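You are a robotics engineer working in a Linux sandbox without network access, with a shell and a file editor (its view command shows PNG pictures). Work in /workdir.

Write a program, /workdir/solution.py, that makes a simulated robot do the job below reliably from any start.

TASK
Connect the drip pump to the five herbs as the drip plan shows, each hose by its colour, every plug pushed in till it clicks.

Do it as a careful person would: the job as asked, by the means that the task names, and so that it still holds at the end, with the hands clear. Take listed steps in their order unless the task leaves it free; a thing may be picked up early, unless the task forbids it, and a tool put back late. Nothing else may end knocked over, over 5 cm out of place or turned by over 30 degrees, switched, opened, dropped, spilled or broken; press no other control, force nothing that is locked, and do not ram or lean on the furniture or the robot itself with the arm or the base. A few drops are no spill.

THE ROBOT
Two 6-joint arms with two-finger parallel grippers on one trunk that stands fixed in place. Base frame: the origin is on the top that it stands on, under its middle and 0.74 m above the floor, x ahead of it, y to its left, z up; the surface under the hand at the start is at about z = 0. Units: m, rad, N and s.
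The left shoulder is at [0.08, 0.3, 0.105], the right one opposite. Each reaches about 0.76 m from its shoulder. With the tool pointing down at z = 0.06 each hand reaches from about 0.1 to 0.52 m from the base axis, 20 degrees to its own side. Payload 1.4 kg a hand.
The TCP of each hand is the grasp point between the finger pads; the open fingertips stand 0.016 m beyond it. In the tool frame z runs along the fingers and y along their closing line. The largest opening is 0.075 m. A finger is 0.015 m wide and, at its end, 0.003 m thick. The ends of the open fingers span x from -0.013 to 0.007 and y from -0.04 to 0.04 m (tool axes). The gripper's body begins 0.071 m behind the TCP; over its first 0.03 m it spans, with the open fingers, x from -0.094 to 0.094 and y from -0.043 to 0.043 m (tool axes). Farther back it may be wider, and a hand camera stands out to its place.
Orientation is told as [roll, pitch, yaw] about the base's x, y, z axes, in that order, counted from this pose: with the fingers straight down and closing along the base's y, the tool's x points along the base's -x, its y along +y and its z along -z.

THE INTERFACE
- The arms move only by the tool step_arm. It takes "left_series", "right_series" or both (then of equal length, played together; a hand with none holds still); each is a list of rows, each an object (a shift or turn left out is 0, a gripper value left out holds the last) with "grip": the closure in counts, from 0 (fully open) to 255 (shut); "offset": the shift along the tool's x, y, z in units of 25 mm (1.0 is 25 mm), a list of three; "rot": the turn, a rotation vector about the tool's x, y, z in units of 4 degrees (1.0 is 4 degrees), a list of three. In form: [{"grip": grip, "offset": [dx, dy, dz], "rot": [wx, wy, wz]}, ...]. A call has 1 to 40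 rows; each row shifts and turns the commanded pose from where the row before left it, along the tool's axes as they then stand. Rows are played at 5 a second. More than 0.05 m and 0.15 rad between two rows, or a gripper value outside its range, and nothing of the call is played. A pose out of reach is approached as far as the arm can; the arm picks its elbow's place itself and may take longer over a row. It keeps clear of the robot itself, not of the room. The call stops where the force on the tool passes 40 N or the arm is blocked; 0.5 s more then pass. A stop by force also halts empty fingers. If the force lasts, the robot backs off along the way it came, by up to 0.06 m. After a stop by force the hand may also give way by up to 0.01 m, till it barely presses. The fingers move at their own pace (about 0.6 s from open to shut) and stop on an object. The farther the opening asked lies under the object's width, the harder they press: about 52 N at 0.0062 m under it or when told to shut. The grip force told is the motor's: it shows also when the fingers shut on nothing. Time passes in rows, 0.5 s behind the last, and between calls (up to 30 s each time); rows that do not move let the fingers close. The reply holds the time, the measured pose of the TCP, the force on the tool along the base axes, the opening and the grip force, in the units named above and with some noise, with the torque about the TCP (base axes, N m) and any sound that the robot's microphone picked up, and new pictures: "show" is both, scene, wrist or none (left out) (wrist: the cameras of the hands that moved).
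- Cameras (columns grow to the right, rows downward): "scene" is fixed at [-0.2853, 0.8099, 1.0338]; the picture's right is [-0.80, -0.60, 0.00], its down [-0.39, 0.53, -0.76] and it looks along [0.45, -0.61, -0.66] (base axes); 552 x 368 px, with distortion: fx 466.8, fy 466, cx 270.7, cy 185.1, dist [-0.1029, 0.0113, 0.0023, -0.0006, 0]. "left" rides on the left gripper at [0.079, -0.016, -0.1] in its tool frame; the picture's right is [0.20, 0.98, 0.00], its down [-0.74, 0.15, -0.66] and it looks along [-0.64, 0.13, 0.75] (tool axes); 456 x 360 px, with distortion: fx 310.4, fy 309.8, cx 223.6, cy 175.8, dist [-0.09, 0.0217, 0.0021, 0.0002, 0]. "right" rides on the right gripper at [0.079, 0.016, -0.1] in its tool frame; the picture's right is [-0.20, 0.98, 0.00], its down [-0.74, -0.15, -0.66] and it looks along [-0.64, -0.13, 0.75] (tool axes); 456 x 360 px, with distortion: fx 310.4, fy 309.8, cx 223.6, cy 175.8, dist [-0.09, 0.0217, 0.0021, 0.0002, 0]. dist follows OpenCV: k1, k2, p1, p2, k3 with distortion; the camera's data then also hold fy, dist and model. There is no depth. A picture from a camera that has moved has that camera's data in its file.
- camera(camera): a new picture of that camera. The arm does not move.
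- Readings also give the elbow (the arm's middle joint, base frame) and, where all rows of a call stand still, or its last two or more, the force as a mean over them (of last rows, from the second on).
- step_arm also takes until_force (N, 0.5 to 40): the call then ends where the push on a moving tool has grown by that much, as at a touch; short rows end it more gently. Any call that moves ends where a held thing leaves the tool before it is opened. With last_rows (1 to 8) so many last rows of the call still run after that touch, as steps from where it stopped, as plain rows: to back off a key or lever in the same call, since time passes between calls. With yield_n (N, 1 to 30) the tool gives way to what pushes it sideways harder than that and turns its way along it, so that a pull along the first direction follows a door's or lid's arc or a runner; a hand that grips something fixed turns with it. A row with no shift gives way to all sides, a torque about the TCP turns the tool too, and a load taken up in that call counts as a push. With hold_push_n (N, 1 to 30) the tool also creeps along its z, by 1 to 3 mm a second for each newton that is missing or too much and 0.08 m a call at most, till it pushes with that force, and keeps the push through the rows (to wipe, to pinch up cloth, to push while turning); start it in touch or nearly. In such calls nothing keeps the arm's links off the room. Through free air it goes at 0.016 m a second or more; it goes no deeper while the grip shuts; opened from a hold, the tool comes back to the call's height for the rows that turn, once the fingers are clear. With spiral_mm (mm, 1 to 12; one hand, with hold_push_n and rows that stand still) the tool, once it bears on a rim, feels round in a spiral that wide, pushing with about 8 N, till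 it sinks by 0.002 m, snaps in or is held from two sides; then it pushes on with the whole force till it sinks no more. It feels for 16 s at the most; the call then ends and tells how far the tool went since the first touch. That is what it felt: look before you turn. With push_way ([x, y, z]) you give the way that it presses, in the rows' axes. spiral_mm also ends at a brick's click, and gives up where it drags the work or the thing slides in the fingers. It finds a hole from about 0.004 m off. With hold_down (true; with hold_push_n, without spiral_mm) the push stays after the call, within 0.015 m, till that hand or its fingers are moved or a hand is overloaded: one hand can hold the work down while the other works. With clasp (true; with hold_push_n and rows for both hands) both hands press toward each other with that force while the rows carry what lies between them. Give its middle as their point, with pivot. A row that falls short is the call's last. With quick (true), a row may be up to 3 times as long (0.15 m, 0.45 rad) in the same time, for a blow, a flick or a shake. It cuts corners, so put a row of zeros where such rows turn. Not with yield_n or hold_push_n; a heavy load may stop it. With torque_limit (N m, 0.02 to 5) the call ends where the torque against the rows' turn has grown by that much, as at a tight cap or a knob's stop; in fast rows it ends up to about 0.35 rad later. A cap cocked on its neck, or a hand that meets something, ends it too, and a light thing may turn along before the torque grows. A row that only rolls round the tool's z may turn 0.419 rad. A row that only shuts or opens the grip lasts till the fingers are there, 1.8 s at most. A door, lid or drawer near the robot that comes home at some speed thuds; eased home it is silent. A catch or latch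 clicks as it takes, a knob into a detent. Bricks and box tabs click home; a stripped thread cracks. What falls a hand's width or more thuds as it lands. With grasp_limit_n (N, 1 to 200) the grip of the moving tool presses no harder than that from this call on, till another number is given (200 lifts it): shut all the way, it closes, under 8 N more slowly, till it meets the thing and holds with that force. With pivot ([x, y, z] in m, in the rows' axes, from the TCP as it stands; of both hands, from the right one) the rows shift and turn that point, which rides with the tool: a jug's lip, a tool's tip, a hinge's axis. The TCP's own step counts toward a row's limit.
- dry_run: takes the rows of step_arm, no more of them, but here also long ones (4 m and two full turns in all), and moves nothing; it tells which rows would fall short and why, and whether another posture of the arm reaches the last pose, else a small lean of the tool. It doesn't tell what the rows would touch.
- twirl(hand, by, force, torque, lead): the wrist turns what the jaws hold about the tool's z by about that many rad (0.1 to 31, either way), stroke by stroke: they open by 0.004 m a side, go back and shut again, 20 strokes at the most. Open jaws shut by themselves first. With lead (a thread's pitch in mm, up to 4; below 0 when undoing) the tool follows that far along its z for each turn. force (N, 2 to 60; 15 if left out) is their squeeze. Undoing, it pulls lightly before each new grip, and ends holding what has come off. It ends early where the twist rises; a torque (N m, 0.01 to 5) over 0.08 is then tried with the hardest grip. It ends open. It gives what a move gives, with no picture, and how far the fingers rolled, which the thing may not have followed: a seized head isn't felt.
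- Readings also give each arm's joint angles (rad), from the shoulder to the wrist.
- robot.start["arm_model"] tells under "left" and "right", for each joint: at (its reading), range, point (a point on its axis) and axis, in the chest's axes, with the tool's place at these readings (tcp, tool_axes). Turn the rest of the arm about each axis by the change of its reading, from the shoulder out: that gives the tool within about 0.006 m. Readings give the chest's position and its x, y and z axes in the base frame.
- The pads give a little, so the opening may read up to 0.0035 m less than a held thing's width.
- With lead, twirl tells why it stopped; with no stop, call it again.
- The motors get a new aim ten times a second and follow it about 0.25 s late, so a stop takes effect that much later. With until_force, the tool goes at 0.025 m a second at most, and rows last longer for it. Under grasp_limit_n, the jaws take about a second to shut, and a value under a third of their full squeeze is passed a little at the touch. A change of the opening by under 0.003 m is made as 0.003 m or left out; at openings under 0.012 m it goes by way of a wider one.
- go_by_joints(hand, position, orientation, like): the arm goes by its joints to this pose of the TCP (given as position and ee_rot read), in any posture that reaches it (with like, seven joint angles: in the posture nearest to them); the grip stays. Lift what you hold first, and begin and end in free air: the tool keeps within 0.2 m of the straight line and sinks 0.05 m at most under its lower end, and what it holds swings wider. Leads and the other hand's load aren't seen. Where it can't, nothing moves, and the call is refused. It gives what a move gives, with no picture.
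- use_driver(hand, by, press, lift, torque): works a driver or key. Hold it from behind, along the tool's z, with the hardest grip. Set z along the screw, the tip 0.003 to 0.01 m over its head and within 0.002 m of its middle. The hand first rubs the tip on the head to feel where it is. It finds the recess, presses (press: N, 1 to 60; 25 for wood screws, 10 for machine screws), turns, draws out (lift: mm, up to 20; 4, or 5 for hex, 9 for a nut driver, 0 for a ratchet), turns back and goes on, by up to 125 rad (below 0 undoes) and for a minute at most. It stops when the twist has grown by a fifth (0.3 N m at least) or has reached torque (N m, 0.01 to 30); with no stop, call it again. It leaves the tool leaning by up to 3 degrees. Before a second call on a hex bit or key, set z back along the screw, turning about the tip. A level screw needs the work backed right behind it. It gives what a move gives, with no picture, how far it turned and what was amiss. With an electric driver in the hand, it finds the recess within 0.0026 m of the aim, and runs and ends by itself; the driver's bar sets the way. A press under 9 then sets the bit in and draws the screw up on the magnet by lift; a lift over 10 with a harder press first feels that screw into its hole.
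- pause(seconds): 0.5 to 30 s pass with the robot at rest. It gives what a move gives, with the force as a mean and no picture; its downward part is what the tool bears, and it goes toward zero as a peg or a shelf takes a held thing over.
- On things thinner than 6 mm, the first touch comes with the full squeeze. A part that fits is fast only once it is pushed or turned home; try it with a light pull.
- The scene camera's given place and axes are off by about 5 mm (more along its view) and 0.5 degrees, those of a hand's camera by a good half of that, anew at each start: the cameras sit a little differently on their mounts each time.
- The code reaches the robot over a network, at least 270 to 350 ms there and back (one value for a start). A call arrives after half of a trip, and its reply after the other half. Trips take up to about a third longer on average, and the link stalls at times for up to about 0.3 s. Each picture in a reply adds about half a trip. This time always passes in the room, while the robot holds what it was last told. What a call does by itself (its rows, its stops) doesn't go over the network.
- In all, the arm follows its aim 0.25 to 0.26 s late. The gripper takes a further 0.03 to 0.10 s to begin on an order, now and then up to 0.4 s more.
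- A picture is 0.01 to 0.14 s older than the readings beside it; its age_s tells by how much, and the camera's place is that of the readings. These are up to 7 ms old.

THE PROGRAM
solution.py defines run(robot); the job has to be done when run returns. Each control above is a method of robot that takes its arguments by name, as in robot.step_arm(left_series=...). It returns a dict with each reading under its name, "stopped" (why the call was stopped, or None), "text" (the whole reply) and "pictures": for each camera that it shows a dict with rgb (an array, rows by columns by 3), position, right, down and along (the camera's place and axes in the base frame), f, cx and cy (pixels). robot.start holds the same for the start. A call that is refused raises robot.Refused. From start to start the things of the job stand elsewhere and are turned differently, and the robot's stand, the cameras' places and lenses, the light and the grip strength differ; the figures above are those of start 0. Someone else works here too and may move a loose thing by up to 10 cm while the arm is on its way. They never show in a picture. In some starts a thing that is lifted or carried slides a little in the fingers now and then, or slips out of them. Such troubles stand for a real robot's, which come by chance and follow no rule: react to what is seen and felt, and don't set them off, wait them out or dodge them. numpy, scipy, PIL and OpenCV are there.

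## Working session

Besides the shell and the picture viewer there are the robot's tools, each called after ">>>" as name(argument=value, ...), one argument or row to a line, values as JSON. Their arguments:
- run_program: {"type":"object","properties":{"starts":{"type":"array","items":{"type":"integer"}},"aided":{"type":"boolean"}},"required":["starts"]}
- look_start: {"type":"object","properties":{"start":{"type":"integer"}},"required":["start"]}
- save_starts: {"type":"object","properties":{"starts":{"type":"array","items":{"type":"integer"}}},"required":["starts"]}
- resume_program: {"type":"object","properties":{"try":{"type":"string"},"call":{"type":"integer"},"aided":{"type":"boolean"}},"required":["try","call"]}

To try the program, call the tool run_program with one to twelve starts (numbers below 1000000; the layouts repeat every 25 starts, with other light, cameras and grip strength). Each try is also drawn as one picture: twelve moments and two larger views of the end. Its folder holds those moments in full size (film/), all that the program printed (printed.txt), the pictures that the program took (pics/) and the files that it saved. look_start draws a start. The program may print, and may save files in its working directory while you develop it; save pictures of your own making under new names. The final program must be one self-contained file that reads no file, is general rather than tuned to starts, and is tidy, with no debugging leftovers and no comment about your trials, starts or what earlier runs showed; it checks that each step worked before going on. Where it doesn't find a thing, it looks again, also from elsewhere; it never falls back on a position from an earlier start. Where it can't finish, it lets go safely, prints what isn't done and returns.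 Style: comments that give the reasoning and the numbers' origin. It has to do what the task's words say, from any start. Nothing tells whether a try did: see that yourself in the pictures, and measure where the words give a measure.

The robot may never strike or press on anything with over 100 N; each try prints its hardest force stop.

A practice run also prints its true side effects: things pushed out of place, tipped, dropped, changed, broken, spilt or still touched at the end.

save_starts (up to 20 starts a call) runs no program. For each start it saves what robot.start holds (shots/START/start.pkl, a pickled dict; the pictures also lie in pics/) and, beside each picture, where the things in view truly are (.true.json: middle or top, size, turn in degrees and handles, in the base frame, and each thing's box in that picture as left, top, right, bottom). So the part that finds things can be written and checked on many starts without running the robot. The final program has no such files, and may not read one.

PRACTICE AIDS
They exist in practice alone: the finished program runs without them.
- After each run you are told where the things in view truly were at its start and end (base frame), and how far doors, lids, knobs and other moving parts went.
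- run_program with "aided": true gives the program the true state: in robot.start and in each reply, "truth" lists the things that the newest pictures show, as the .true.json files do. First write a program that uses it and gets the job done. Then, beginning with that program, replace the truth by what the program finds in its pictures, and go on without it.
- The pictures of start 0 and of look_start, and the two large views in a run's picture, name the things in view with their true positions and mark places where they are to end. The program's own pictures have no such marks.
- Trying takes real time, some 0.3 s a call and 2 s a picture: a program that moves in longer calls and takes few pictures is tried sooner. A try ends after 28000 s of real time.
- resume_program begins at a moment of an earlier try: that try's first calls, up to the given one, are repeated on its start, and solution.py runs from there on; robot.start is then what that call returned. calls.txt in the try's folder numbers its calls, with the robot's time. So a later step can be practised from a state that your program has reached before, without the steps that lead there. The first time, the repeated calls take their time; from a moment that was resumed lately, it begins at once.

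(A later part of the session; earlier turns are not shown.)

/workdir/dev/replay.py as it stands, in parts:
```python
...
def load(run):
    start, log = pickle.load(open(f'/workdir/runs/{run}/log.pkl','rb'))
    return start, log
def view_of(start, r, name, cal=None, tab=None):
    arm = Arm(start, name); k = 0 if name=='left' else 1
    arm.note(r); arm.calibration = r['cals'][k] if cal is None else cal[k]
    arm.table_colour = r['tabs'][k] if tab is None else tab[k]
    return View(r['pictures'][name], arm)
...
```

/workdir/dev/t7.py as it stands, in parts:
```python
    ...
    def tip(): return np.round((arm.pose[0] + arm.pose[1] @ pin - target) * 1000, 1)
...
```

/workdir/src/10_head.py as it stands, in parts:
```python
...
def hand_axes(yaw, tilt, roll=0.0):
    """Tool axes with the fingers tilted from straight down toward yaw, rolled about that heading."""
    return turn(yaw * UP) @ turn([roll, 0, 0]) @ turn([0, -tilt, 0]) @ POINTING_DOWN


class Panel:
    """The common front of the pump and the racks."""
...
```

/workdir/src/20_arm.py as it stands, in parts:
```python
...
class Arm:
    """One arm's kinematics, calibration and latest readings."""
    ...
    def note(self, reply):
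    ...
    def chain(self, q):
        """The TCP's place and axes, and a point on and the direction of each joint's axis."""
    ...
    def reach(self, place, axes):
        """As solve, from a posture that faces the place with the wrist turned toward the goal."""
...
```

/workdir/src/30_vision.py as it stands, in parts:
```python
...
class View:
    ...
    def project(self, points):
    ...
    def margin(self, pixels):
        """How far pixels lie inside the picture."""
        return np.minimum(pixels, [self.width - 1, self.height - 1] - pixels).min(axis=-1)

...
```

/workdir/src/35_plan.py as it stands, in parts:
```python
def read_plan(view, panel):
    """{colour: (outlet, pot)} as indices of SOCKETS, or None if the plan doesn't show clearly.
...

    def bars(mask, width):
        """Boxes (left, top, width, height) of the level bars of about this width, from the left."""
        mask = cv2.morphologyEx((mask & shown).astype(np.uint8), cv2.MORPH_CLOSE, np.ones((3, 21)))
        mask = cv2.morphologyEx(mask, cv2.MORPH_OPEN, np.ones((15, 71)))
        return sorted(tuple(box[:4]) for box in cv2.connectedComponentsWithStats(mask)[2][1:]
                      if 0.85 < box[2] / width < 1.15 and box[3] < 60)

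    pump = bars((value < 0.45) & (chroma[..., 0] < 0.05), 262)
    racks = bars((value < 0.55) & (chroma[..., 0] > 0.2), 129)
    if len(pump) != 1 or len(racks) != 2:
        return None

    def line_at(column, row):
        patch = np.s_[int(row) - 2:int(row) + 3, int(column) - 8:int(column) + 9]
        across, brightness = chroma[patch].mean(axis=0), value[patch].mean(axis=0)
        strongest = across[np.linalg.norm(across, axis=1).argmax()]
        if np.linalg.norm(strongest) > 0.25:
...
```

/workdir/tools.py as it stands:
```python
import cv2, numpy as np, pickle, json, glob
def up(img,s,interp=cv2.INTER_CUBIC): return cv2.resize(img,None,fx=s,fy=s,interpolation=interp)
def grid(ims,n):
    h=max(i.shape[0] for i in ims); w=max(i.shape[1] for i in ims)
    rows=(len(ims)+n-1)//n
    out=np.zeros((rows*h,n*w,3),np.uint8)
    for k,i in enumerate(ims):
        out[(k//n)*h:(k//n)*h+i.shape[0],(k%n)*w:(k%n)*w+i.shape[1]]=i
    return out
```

View /workdir/tmp/p.png

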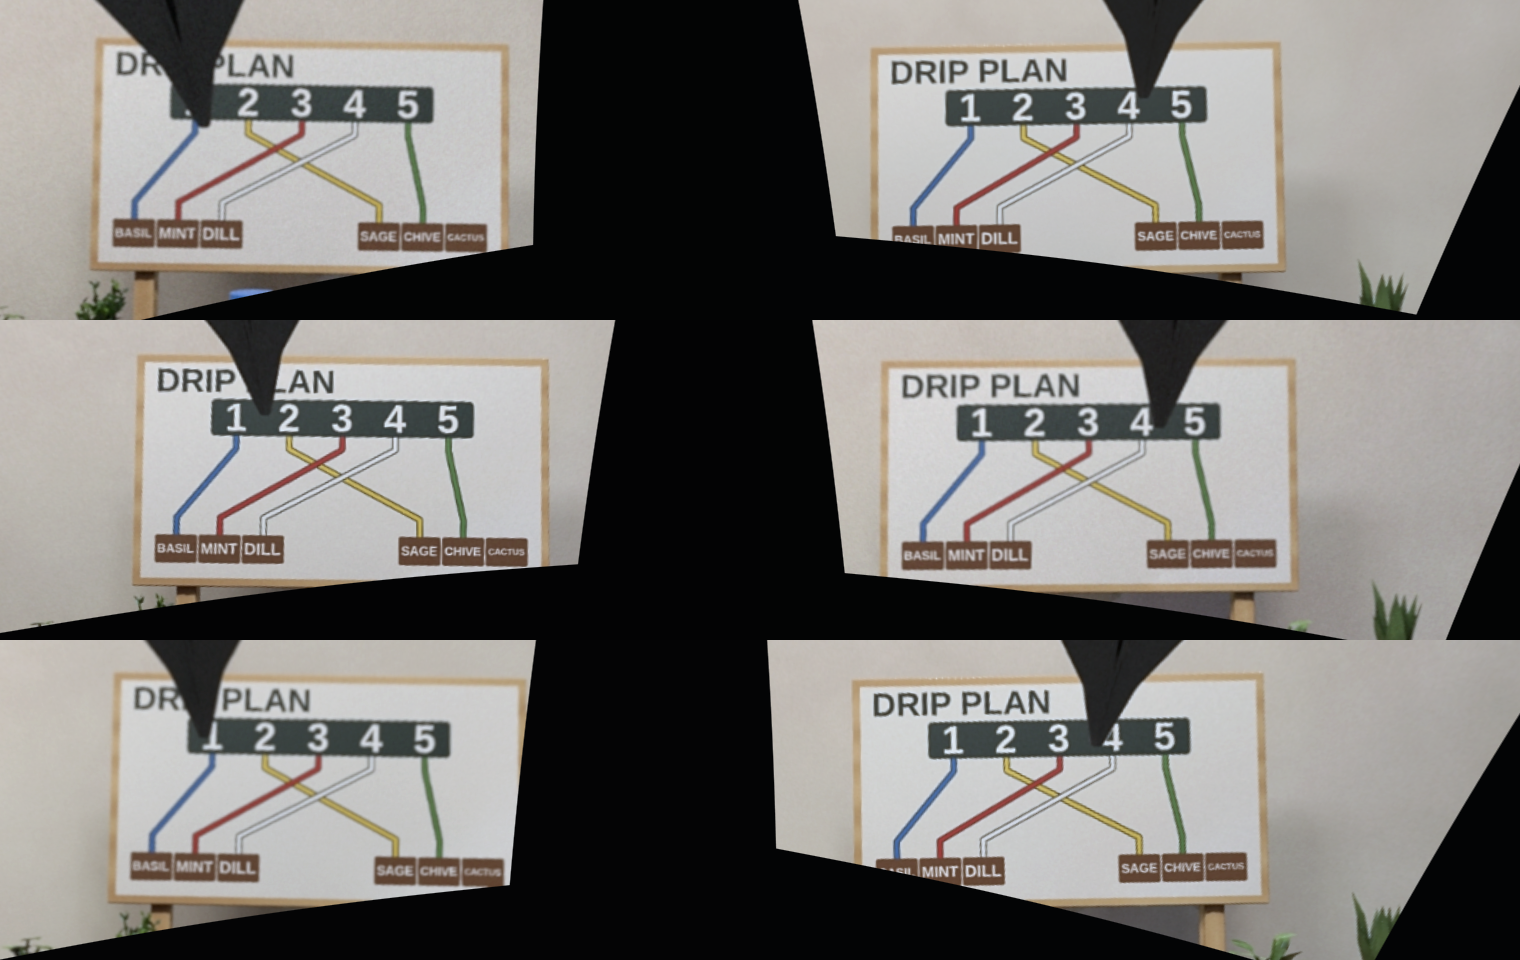

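```bash
cd /workdir && sed -i 's/np.ones((3, 21))/np.ones((17, 17))/' src/35_plan.py && cat > tmp/a.py <<'E'
exec(open('/workdir/dev/replay.py').read())
for run in ('007_start0','007_start14','007_start3'):
    start,log=load(run)
    last=log[-1]
    cal=[np.r_[c[:15],Arm.PRIOR[15:]] for c in last['cals']]
    for i,r in enumerate(log):
        if r['tag']=='plan':
            for name,p in r['pictures'].items():
                if name!='scene':
                    v=view_of(start,r,name,cal,[np.ones(3)]*2)
                    print(run,name,read_plan(v,Panel(*last['panel'])))
                    if name=='left': V=v
v=V; arm=v.arm
cp=v.tool[1].T@(v.place-v.tool[0]); ca=v.tool[1].T@v.axes
print(cp,ca)
pts=np.array([[0.54,0.06+y,z] for y,z in ((0.19,0.205),(-0.19,0.205),(0.13,0.38),(-0.13,0.38),(0,0.38))])
res=[]
for x in (0.14,0.17,0.2):
  for y in (0.06,0.12,0.18):
    for z in (0.28,0.33,0.38):
      for tilt in (60,65,70,75,80):
        for roll in (-15,0,15):
          for yaw in (-20,-10,0):
            ax=hand_axes(np.radians(yaw),np.radians(tilt),np.radians(roll)); pl=np.array([x,y,z])
            v.place=pl+ax@cp; v.axes=ax@ca
            u=v.project(pts); tip=v.project(pl+ax@[0.007,0,0.016])[0]
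            m=min(v.margin(u).min(), tip[1]-u[4,1])
            res.append((m,x,y,z,tilt,roll,yaw))
res.sort(reverse=True); n=0
for r in res:
    m,x,y,z,tilt,roll,yaw=r
    q,miss=arm.reach(np.array([x,y,z]),hand_axes(np.radians(yaw),np.radians(tilt),np.radians(roll)))
    if miss<0.003:
        print(np.round(r,2),np.round(q,2)); n+=1
        if n>14: break
E
python tmp/a.py | sed 's/np.int32//g'
```

```text
plan [((172), (74), (260), (47))] [((114), (221), (127), (26)), ((359), (224), (127), (26))] ['blue', 'yellow', 'red', 'white', 'green'] ['blue', 'red', 'white', 'yellow', 'green', None]
007_start0 left {'red': (2, 6), 'green': (4, 9), 'blue': (0, 5), 'yellow': (1, 8), 'white': (3, 7)}
007_start0 right None
007_start14 left None
plan [((198), (85), (261), (35))] [((143), (222), (127), (27)), ((388), (221), (127), (26))] ['blue', 'yellow', 'red', 'white', 'green'] ['blue', 'red', 'white', 'yellow', 'green', None]
007_start14 right {'red': (2, 6), 'green': (4, 9), 'blue': (0, 5), 'yellow': (1, 8), 'white': (3, 7)}
plan [((189), (80), (260), (36))] [((132), (215), (126), (25)), ((376), (219), (127), (26))] ['blue', 'yellow', 'red', 'white', 'green'] ['blue', 'red', 'white', 'yellow', 'green', None]
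007_start3 left {'red': (2, 6), 'green': (4, 9), 'blue': (0, 5), 'yellow': (1, 8), 'white': (3, 7)}
007_start3 right None
[ 0.08564305  0.04111434 -0.09529191] [[ 0.20132145 -0.73993863 -0.64184149]
 [ 0.97951672  0.15480986  0.12876688]
 [ 0.00408381 -0.654618    0.7559488 ]]
[ -0.05   0.2    0.18   0.38  60.     0.   -20.  ] [ 1.29 -0.52  1.31  1.48  2.37  0.6 ]
[ -5.1    0.2    0.12   0.28  75.    15.   -10.  ] [ 1.65 -0.37  1.84  1.48  2.92  1.17]
[ -5.45   0.2    0.18   0.28  75.    15.   -20.  ] [ 1.68 -0.8   2.06  1.23  2.87  0.69]
[ -6.21   0.2    0.18   0.33  65.     0.   -10.  ] [ 1.48 -0.6   1.63  1.5   2.66  0.97]
[ -6.63   0.17   0.12   0.28  75.    15.   -20.  ] [ 1.83 -0.46  1.89  1.5   2.92  1.15]
[ -6.68   0.2    0.06   0.28  75.    15.   -10.  ] [ 1.63 -0.17  1.7   1.35  2.92  1.1 ]
[ -6.88   0.17   0.06   0.33  70.     0.   -20.  ] [ 1.7  -0.32  1.57  1.29  2.76  0.99]
[ -7.05   0.2    0.12   0.38  60.     0.   -20.  ] [ 1.41 -0.33  1.22  1.48  2.46  0.73]
[ -7.29   0.17   0.12   0.28  75.     0.   -20.  ] [ 1.82 -0.59  1.96  1.33  2.89  1.18]
[ -7.42   0.17   0.06   0.28  75.     0.   -10.  ] [ 1.75 -0.21  1.72  1.5   2.91  1.5 ]
[ -7.7    0.17   0.18   0.38  60.   -15.   -20.  ] [ 1.43 -0.63  1.36  1.5   2.36  0.86]
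[ -8.6    0.2    0.12   0.28  75.    15.   -20.  ] [ 1.64 -0.62  2.03  0.97  2.84  0.58]
[ -9.12   0.17   0.06   0.28  75.    15.   -20.  ] [ 1.76 -0.3   1.81  1.22  2.91  0.94]
[ -9.67   0.17   0.18   0.33  65.   -15.   -20.  ] [ 1.7  -0.76  1.69  1.5   2.63  1.13]
[-10.05   0.17   0.12   0.33  70.     0.   -20.  ] [ 1.76 -0.48  1.63  1.5   2.79  1.12]
```

```bash
cd /workdir && cat > tmp/a.py <<'E'
exec(open('/workdir/dev/replay.py').read())
start,log=load('007_start3')
print(np.round(log[-1]['cals'],4))
for i,r in enumerate(log):
    for name,p in r['pictures'].items():
        if name=='left':
            arm=Arm(start,name); arm.note(r); pl,ax=arm.chain(arm.q)[:2]
            print(i,r['tag'],np.round(ax.T@(np.array(p['position'])-pl),4), np.round(arm.read[1].T@(np.array(p['position'])-arm.read[0]),4), np.round(pl-arm.read[0],4))
E
python tmp/a.py; python - <<'E'
import pickle,numpy as np
exec(open('/workdir/dev/replay.py').read())
start,log=load('019_start3'); print(np.round(log[-1]['cals'],4), log[-1]['panel'])
E
```

```text
[[-0.007   0.0146  0.0055  0.0196 -0.0195 -0.0058  0.0016  0.0014  0.0043  0.0064  0.059   0.0057  0.0035  0.0035  0.0024 -0.0013 -0.0072  0.0008]
 [-0.0058  0.017  -0.0011  0.0178  0.0028  0.0756 -0.0016 -0.0014  0.005   0.0094  0.0738  0.0049 -0.0011 -0.0023 -0.0021 -0.0033 -0.0012 -0.0011]]
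3  [ 0.0792 -0.018  -0.1009] [ 0.0792 -0.018  -0.1009] [-0.  0. -0.]
4  [ 0.0796 -0.0179 -0.1007] [ 0.0796 -0.0179 -0.1007] [-0.  0.  0.]
5  [ 0.079  -0.0177 -0.1008] [ 0.079  -0.0177 -0.1008] [ 0. -0.  0.]
6  [ 0.0794 -0.0178 -0.1009] [ 0.0794 -0.0178 -0.1009] [-0.  0. -0.]
7  [ 0.0791 -0.0182 -0.1007] [ 0.0791 -0.0182 -0.1007] [-0. -0.  0.]
8  [ 0.0789 -0.018  -0.1009] [ 0.0789 -0.018  -0.1009] [-0. -0. -0.]
9  [ 0.0789 -0.0181 -0.1009] [ 0.0789 -0.0181 -0.1009] [-0. -0.  0.]
10  [ 0.079  -0.0178 -0.101 ] [ 0.079  -0.0178 -0.101 ] [ 0. -0.  0.]
11  [ 0.0791 -0.0179 -0.101 ] [ 0.0791 -0.0179 -0.101 ] [ 0. -0.  0.]
12  [ 0.079  -0.0179 -0.1007] [ 0.079  -0.0179 -0.1007] [0. 0. 0.]
13  [ 0.0793 -0.0181 -0.1005] [ 0.0793 -0.0181 -0.1005] [-0. -0. -0.]
14  [ 0.0791 -0.018  -0.1008] [ 0.0791 -0.018  -0.1008] [-0.  0.  0.]
15 plan [ 0.0793 -0.0179 -0.1009] [ 0.0793 -0.0179 -0.1009] [ 0.  0. -0.]
[[0.     0.     0.     0.     0.     0.     0.     0.     0.     0.     0.     0.     0.     0.     0.     0.007  0.0175 0.0175 0.0087]
 [0.     0.     0.     0.     0.     0.     0.     0.     0.     0.     0.     0.     0.     0.     0.     0.007  0.0175 0.0175 0.0087]] (np.float64(0.41), np.float64(0.0), 0.0)
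```

```bash
cd /workdir && cat > tmp/a.py <<'E'
exec(open('/workdir/dev/replay.py').read())
start,log=load('007_start3')
r=log[15]
v=view_of(start,r,'left',[Arm.PRIOR]*2,[np.ones(3)]*2); arm=v.arm
cp=v.tool[1].T@(v.place-v.tool[0]); ca=v.tool[1].T@v.axes
pts=np.array([[0.54,y,z] for y,z in ((0.19,0.215),(-0.19,0.215),(0.13,0.38),(-0.13,0.38),(0,0.38))])
res=[]
for x in (0.14,0.17,0.2):
  for y in (0.0,0.06,0.12,0.18):
    for z in (0.24,0.28,0.33,0.38,0.43):
      for tilt in range(50,85,2):
        for roll in (-15,0,15,30):
          for yaw in (-30,-20,-10,0):
            ax=hand_axes(np.radians(yaw),np.radians(tilt),np.radians(roll)); pl=np.array([x,y,z])
            v.place=pl+ax@cp; v.axes=ax@ca
            u=v.project(pts); tip=v.project(pl+ax@[0.007,0,0.016])[0]
            m=min(v.margin(u).min(), tip[1]-u[4,1])
            res.append((m,x,y,z,tilt,roll,yaw))
res.sort(reverse=True); n=0
for r in res[:1500]:
    m,x,y,z,tilt,roll,yaw=r
    q,miss=arm.reach(np.array([x,y,z]),hand_axes(np.radians(yaw),np.radians(tilt),np.radians(roll)))
    if miss<0.003:
        print(np.round(r,2),np.round(q,2)); n+=1
        if n>16: break
print(arm.limits)
E
python tmp/a.py
```

```text
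[ 11.64   0.2    0.18   0.24  82.    15.   -30.  ] [ 1.68 -1.22  2.47  0.64  2.75  0.06]
[ 11.35   0.17   0.12   0.24  82.    15.   -30.  ] [ 1.87 -0.86  2.39  0.66  2.93  0.36]
[ 11.09   0.14   0.12   0.24  80.    15.   -30.  ] [ 2.06 -0.54  2.14  1.5   2.98  1.28]
[  9.95   0.17   0.06   0.24  82.    15.   -20.  ] [ 1.79 -0.42  2.15  0.78  2.99  0.7 ]
[  9.94   0.17   0.12   0.24  82.    15.   -20.  ] [ 1.88 -0.49  2.14  1.43  3.02  1.26]
[  9.73   0.2    0.18   0.38  62.     0.   -30.  ] [ 1.08 -0.61  1.4   1.31  2.06  0.28]
[  9.39   0.14   0.12   0.24  82.    15.   -30.  ] [ 2.07 -0.55  2.16  1.5   3.02  1.29]
[  8.5    0.14   0.06   0.24  80.    15.   -20.  ] [ 1.91 -0.2   1.93  1.5   2.98  1.39]
[  8.41   0.17   0.     0.24  82.    15.   -10.  ] [1.74 0.11 1.66 1.5  3.02 1.42]
[  8.3    0.14   0.06   0.24  82.    15.   -20.  ] [ 1.92 -0.2   1.95  1.5   3.02  1.41]
[  8.26   0.2    0.18   0.24  82.    15.   -20.  ] [ 1.75 -0.97  2.36  0.96  2.97  0.53]
[  6.49   0.2    0.12   0.24  82.    15.   -30.  ] [ 1.62 -0.96  2.49  0.33  2.7   0.02]
[  5.94   0.17   0.12   0.38  64.     0.   -30.  ] [ 1.6  -0.43  1.32  1.45  2.49  0.68]
[  5.88   0.2    0.18   0.38  60.     0.   -20.  ] [ 1.25 -0.5   1.29  1.5   2.33  0.56]
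[  5.6    0.2    0.12   0.24  82.    15.   -20.  ] [ 1.68 -0.78  2.38  0.53  2.91  0.3 ]
[  5.57   0.17   0.18   0.33  68.     0.   -30.  ] [ 1.75 -0.75  1.7   1.47  2.65  0.81]
[  5.46   0.2    0.18   0.28  76.    15.   -20.  ] [ 1.67 -0.81  2.07  1.21  2.86  0.63]
[[-2.58309  3.01942]
 [-1.53589  2.05949]
 [ 0.03491  3.05433]
 [-1.53589  1.53589]
 [ 0.03491  3.10669]
 [-2.05949  2.05949]]
```

```bash
cd /workdir && grep -h "^lag" runs/019_start{0,3,5}/printed.txt | cut -c1-60 | head -12; python - <<'E'
import re
p='src/35_plan.py'; s=open(p).read()
s=s.replace('''    def bars(mask, width):
        """Boxes (left, top, width, height) of the level bars of about this width, from the left."""
        mask = cv2.morphologyEx((mask & shown).astype(np.uint8), cv2.MORPH_CLOSE, np.ones((17, 17)))''','''    def bars(mask, width, lettering):
        """Boxes (left, top, width, height) of the level bars of about this width, from the left."""
        mask = cv2.morphologyEx((mask & shown).astype(np.uint8), cv2.MORPH_CLOSE, np.ones(lettering))''')
s=s.replace("< 0.05), 262)","< 0.1), 261, (1, 31))").replace("> 0.2), 129)","> 0.2), 127, (17, 17))")
s=s.replace("0.85 < box[2] / width < 1.15","0.9 < box[2] / width < 1.1")
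open(p,'w').write(s)
E
cat > tmp/a.py <<'E'
exec(open('/workdir/dev/replay.py').read())
for run in ('007_start0','007_start14','007_start3'):
    start,log=load(run)
    last=log[-1]
    cal=[np.r_[c[:6],np.zeros(9),Arm.PRIOR[15:]] for c in last['cals']]
    for i,r in enumerate(log):
        if r['tag']=='plan':
            for name,p in r['pictures'].items():
                if name!='scene':
                    v=view_of(start,r,name,cal,[np.ones(3)]*2)
                    print(run,name,read_plan(v,Panel(*last['panel'])))
E
python tmp/a.py | sed 's/np.int32//g' | cut -c1-150
```

```text
plan [((245), (80), (263), (36))] [((187), (217), (128), (25)), ((434), (220), (128), (26))] ['blue', 'yellow', 'red', 'white', 'green'] ['blue', 'red
007_start0 left {'red': (2, 6), 'green': (4, 9), 'blue': (0, 5), 'yellow': (1, 8), 'white': (3, 7)}
007_start0 right None
plan [((246), (78), (263), (37))] [((189), (215), (129), (27)), ((435), (217), (129), (27))] ['blue', 'yellow', 'red', 'white', 'green'] ['blue', 'red
007_start14 left {'red': (2, 6), 'green': (4, 9), 'blue': (0, 5), 'yellow': (1, 8), 'white': (3, 7)}
plan [((249), (77), (263), (36))] [((194), (216), (128), (26)), ((441), (214), (128), (26))] ['blue', 'yellow', 'red', 'white', 'green'] ['blue', 'red
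007_start14 right {'red': (2, 6), 'green': (4, 9), 'blue': (0, 5), 'yellow': (1, 8), 'white': (3, 7)}
plan [((247), (76), (263), (36))] [((190), (212), (127), (26)), ((436), (217), (128), (25))] ['blue', 'yellow', 'red', 'white', 'green'] ['blue', 'red
007_start3 left {'red': (2, 6), 'green': (4, 9), 'blue': (0, 5), 'yellow': (1, 8), 'white': (3, 7)}
007_start3 right None
```

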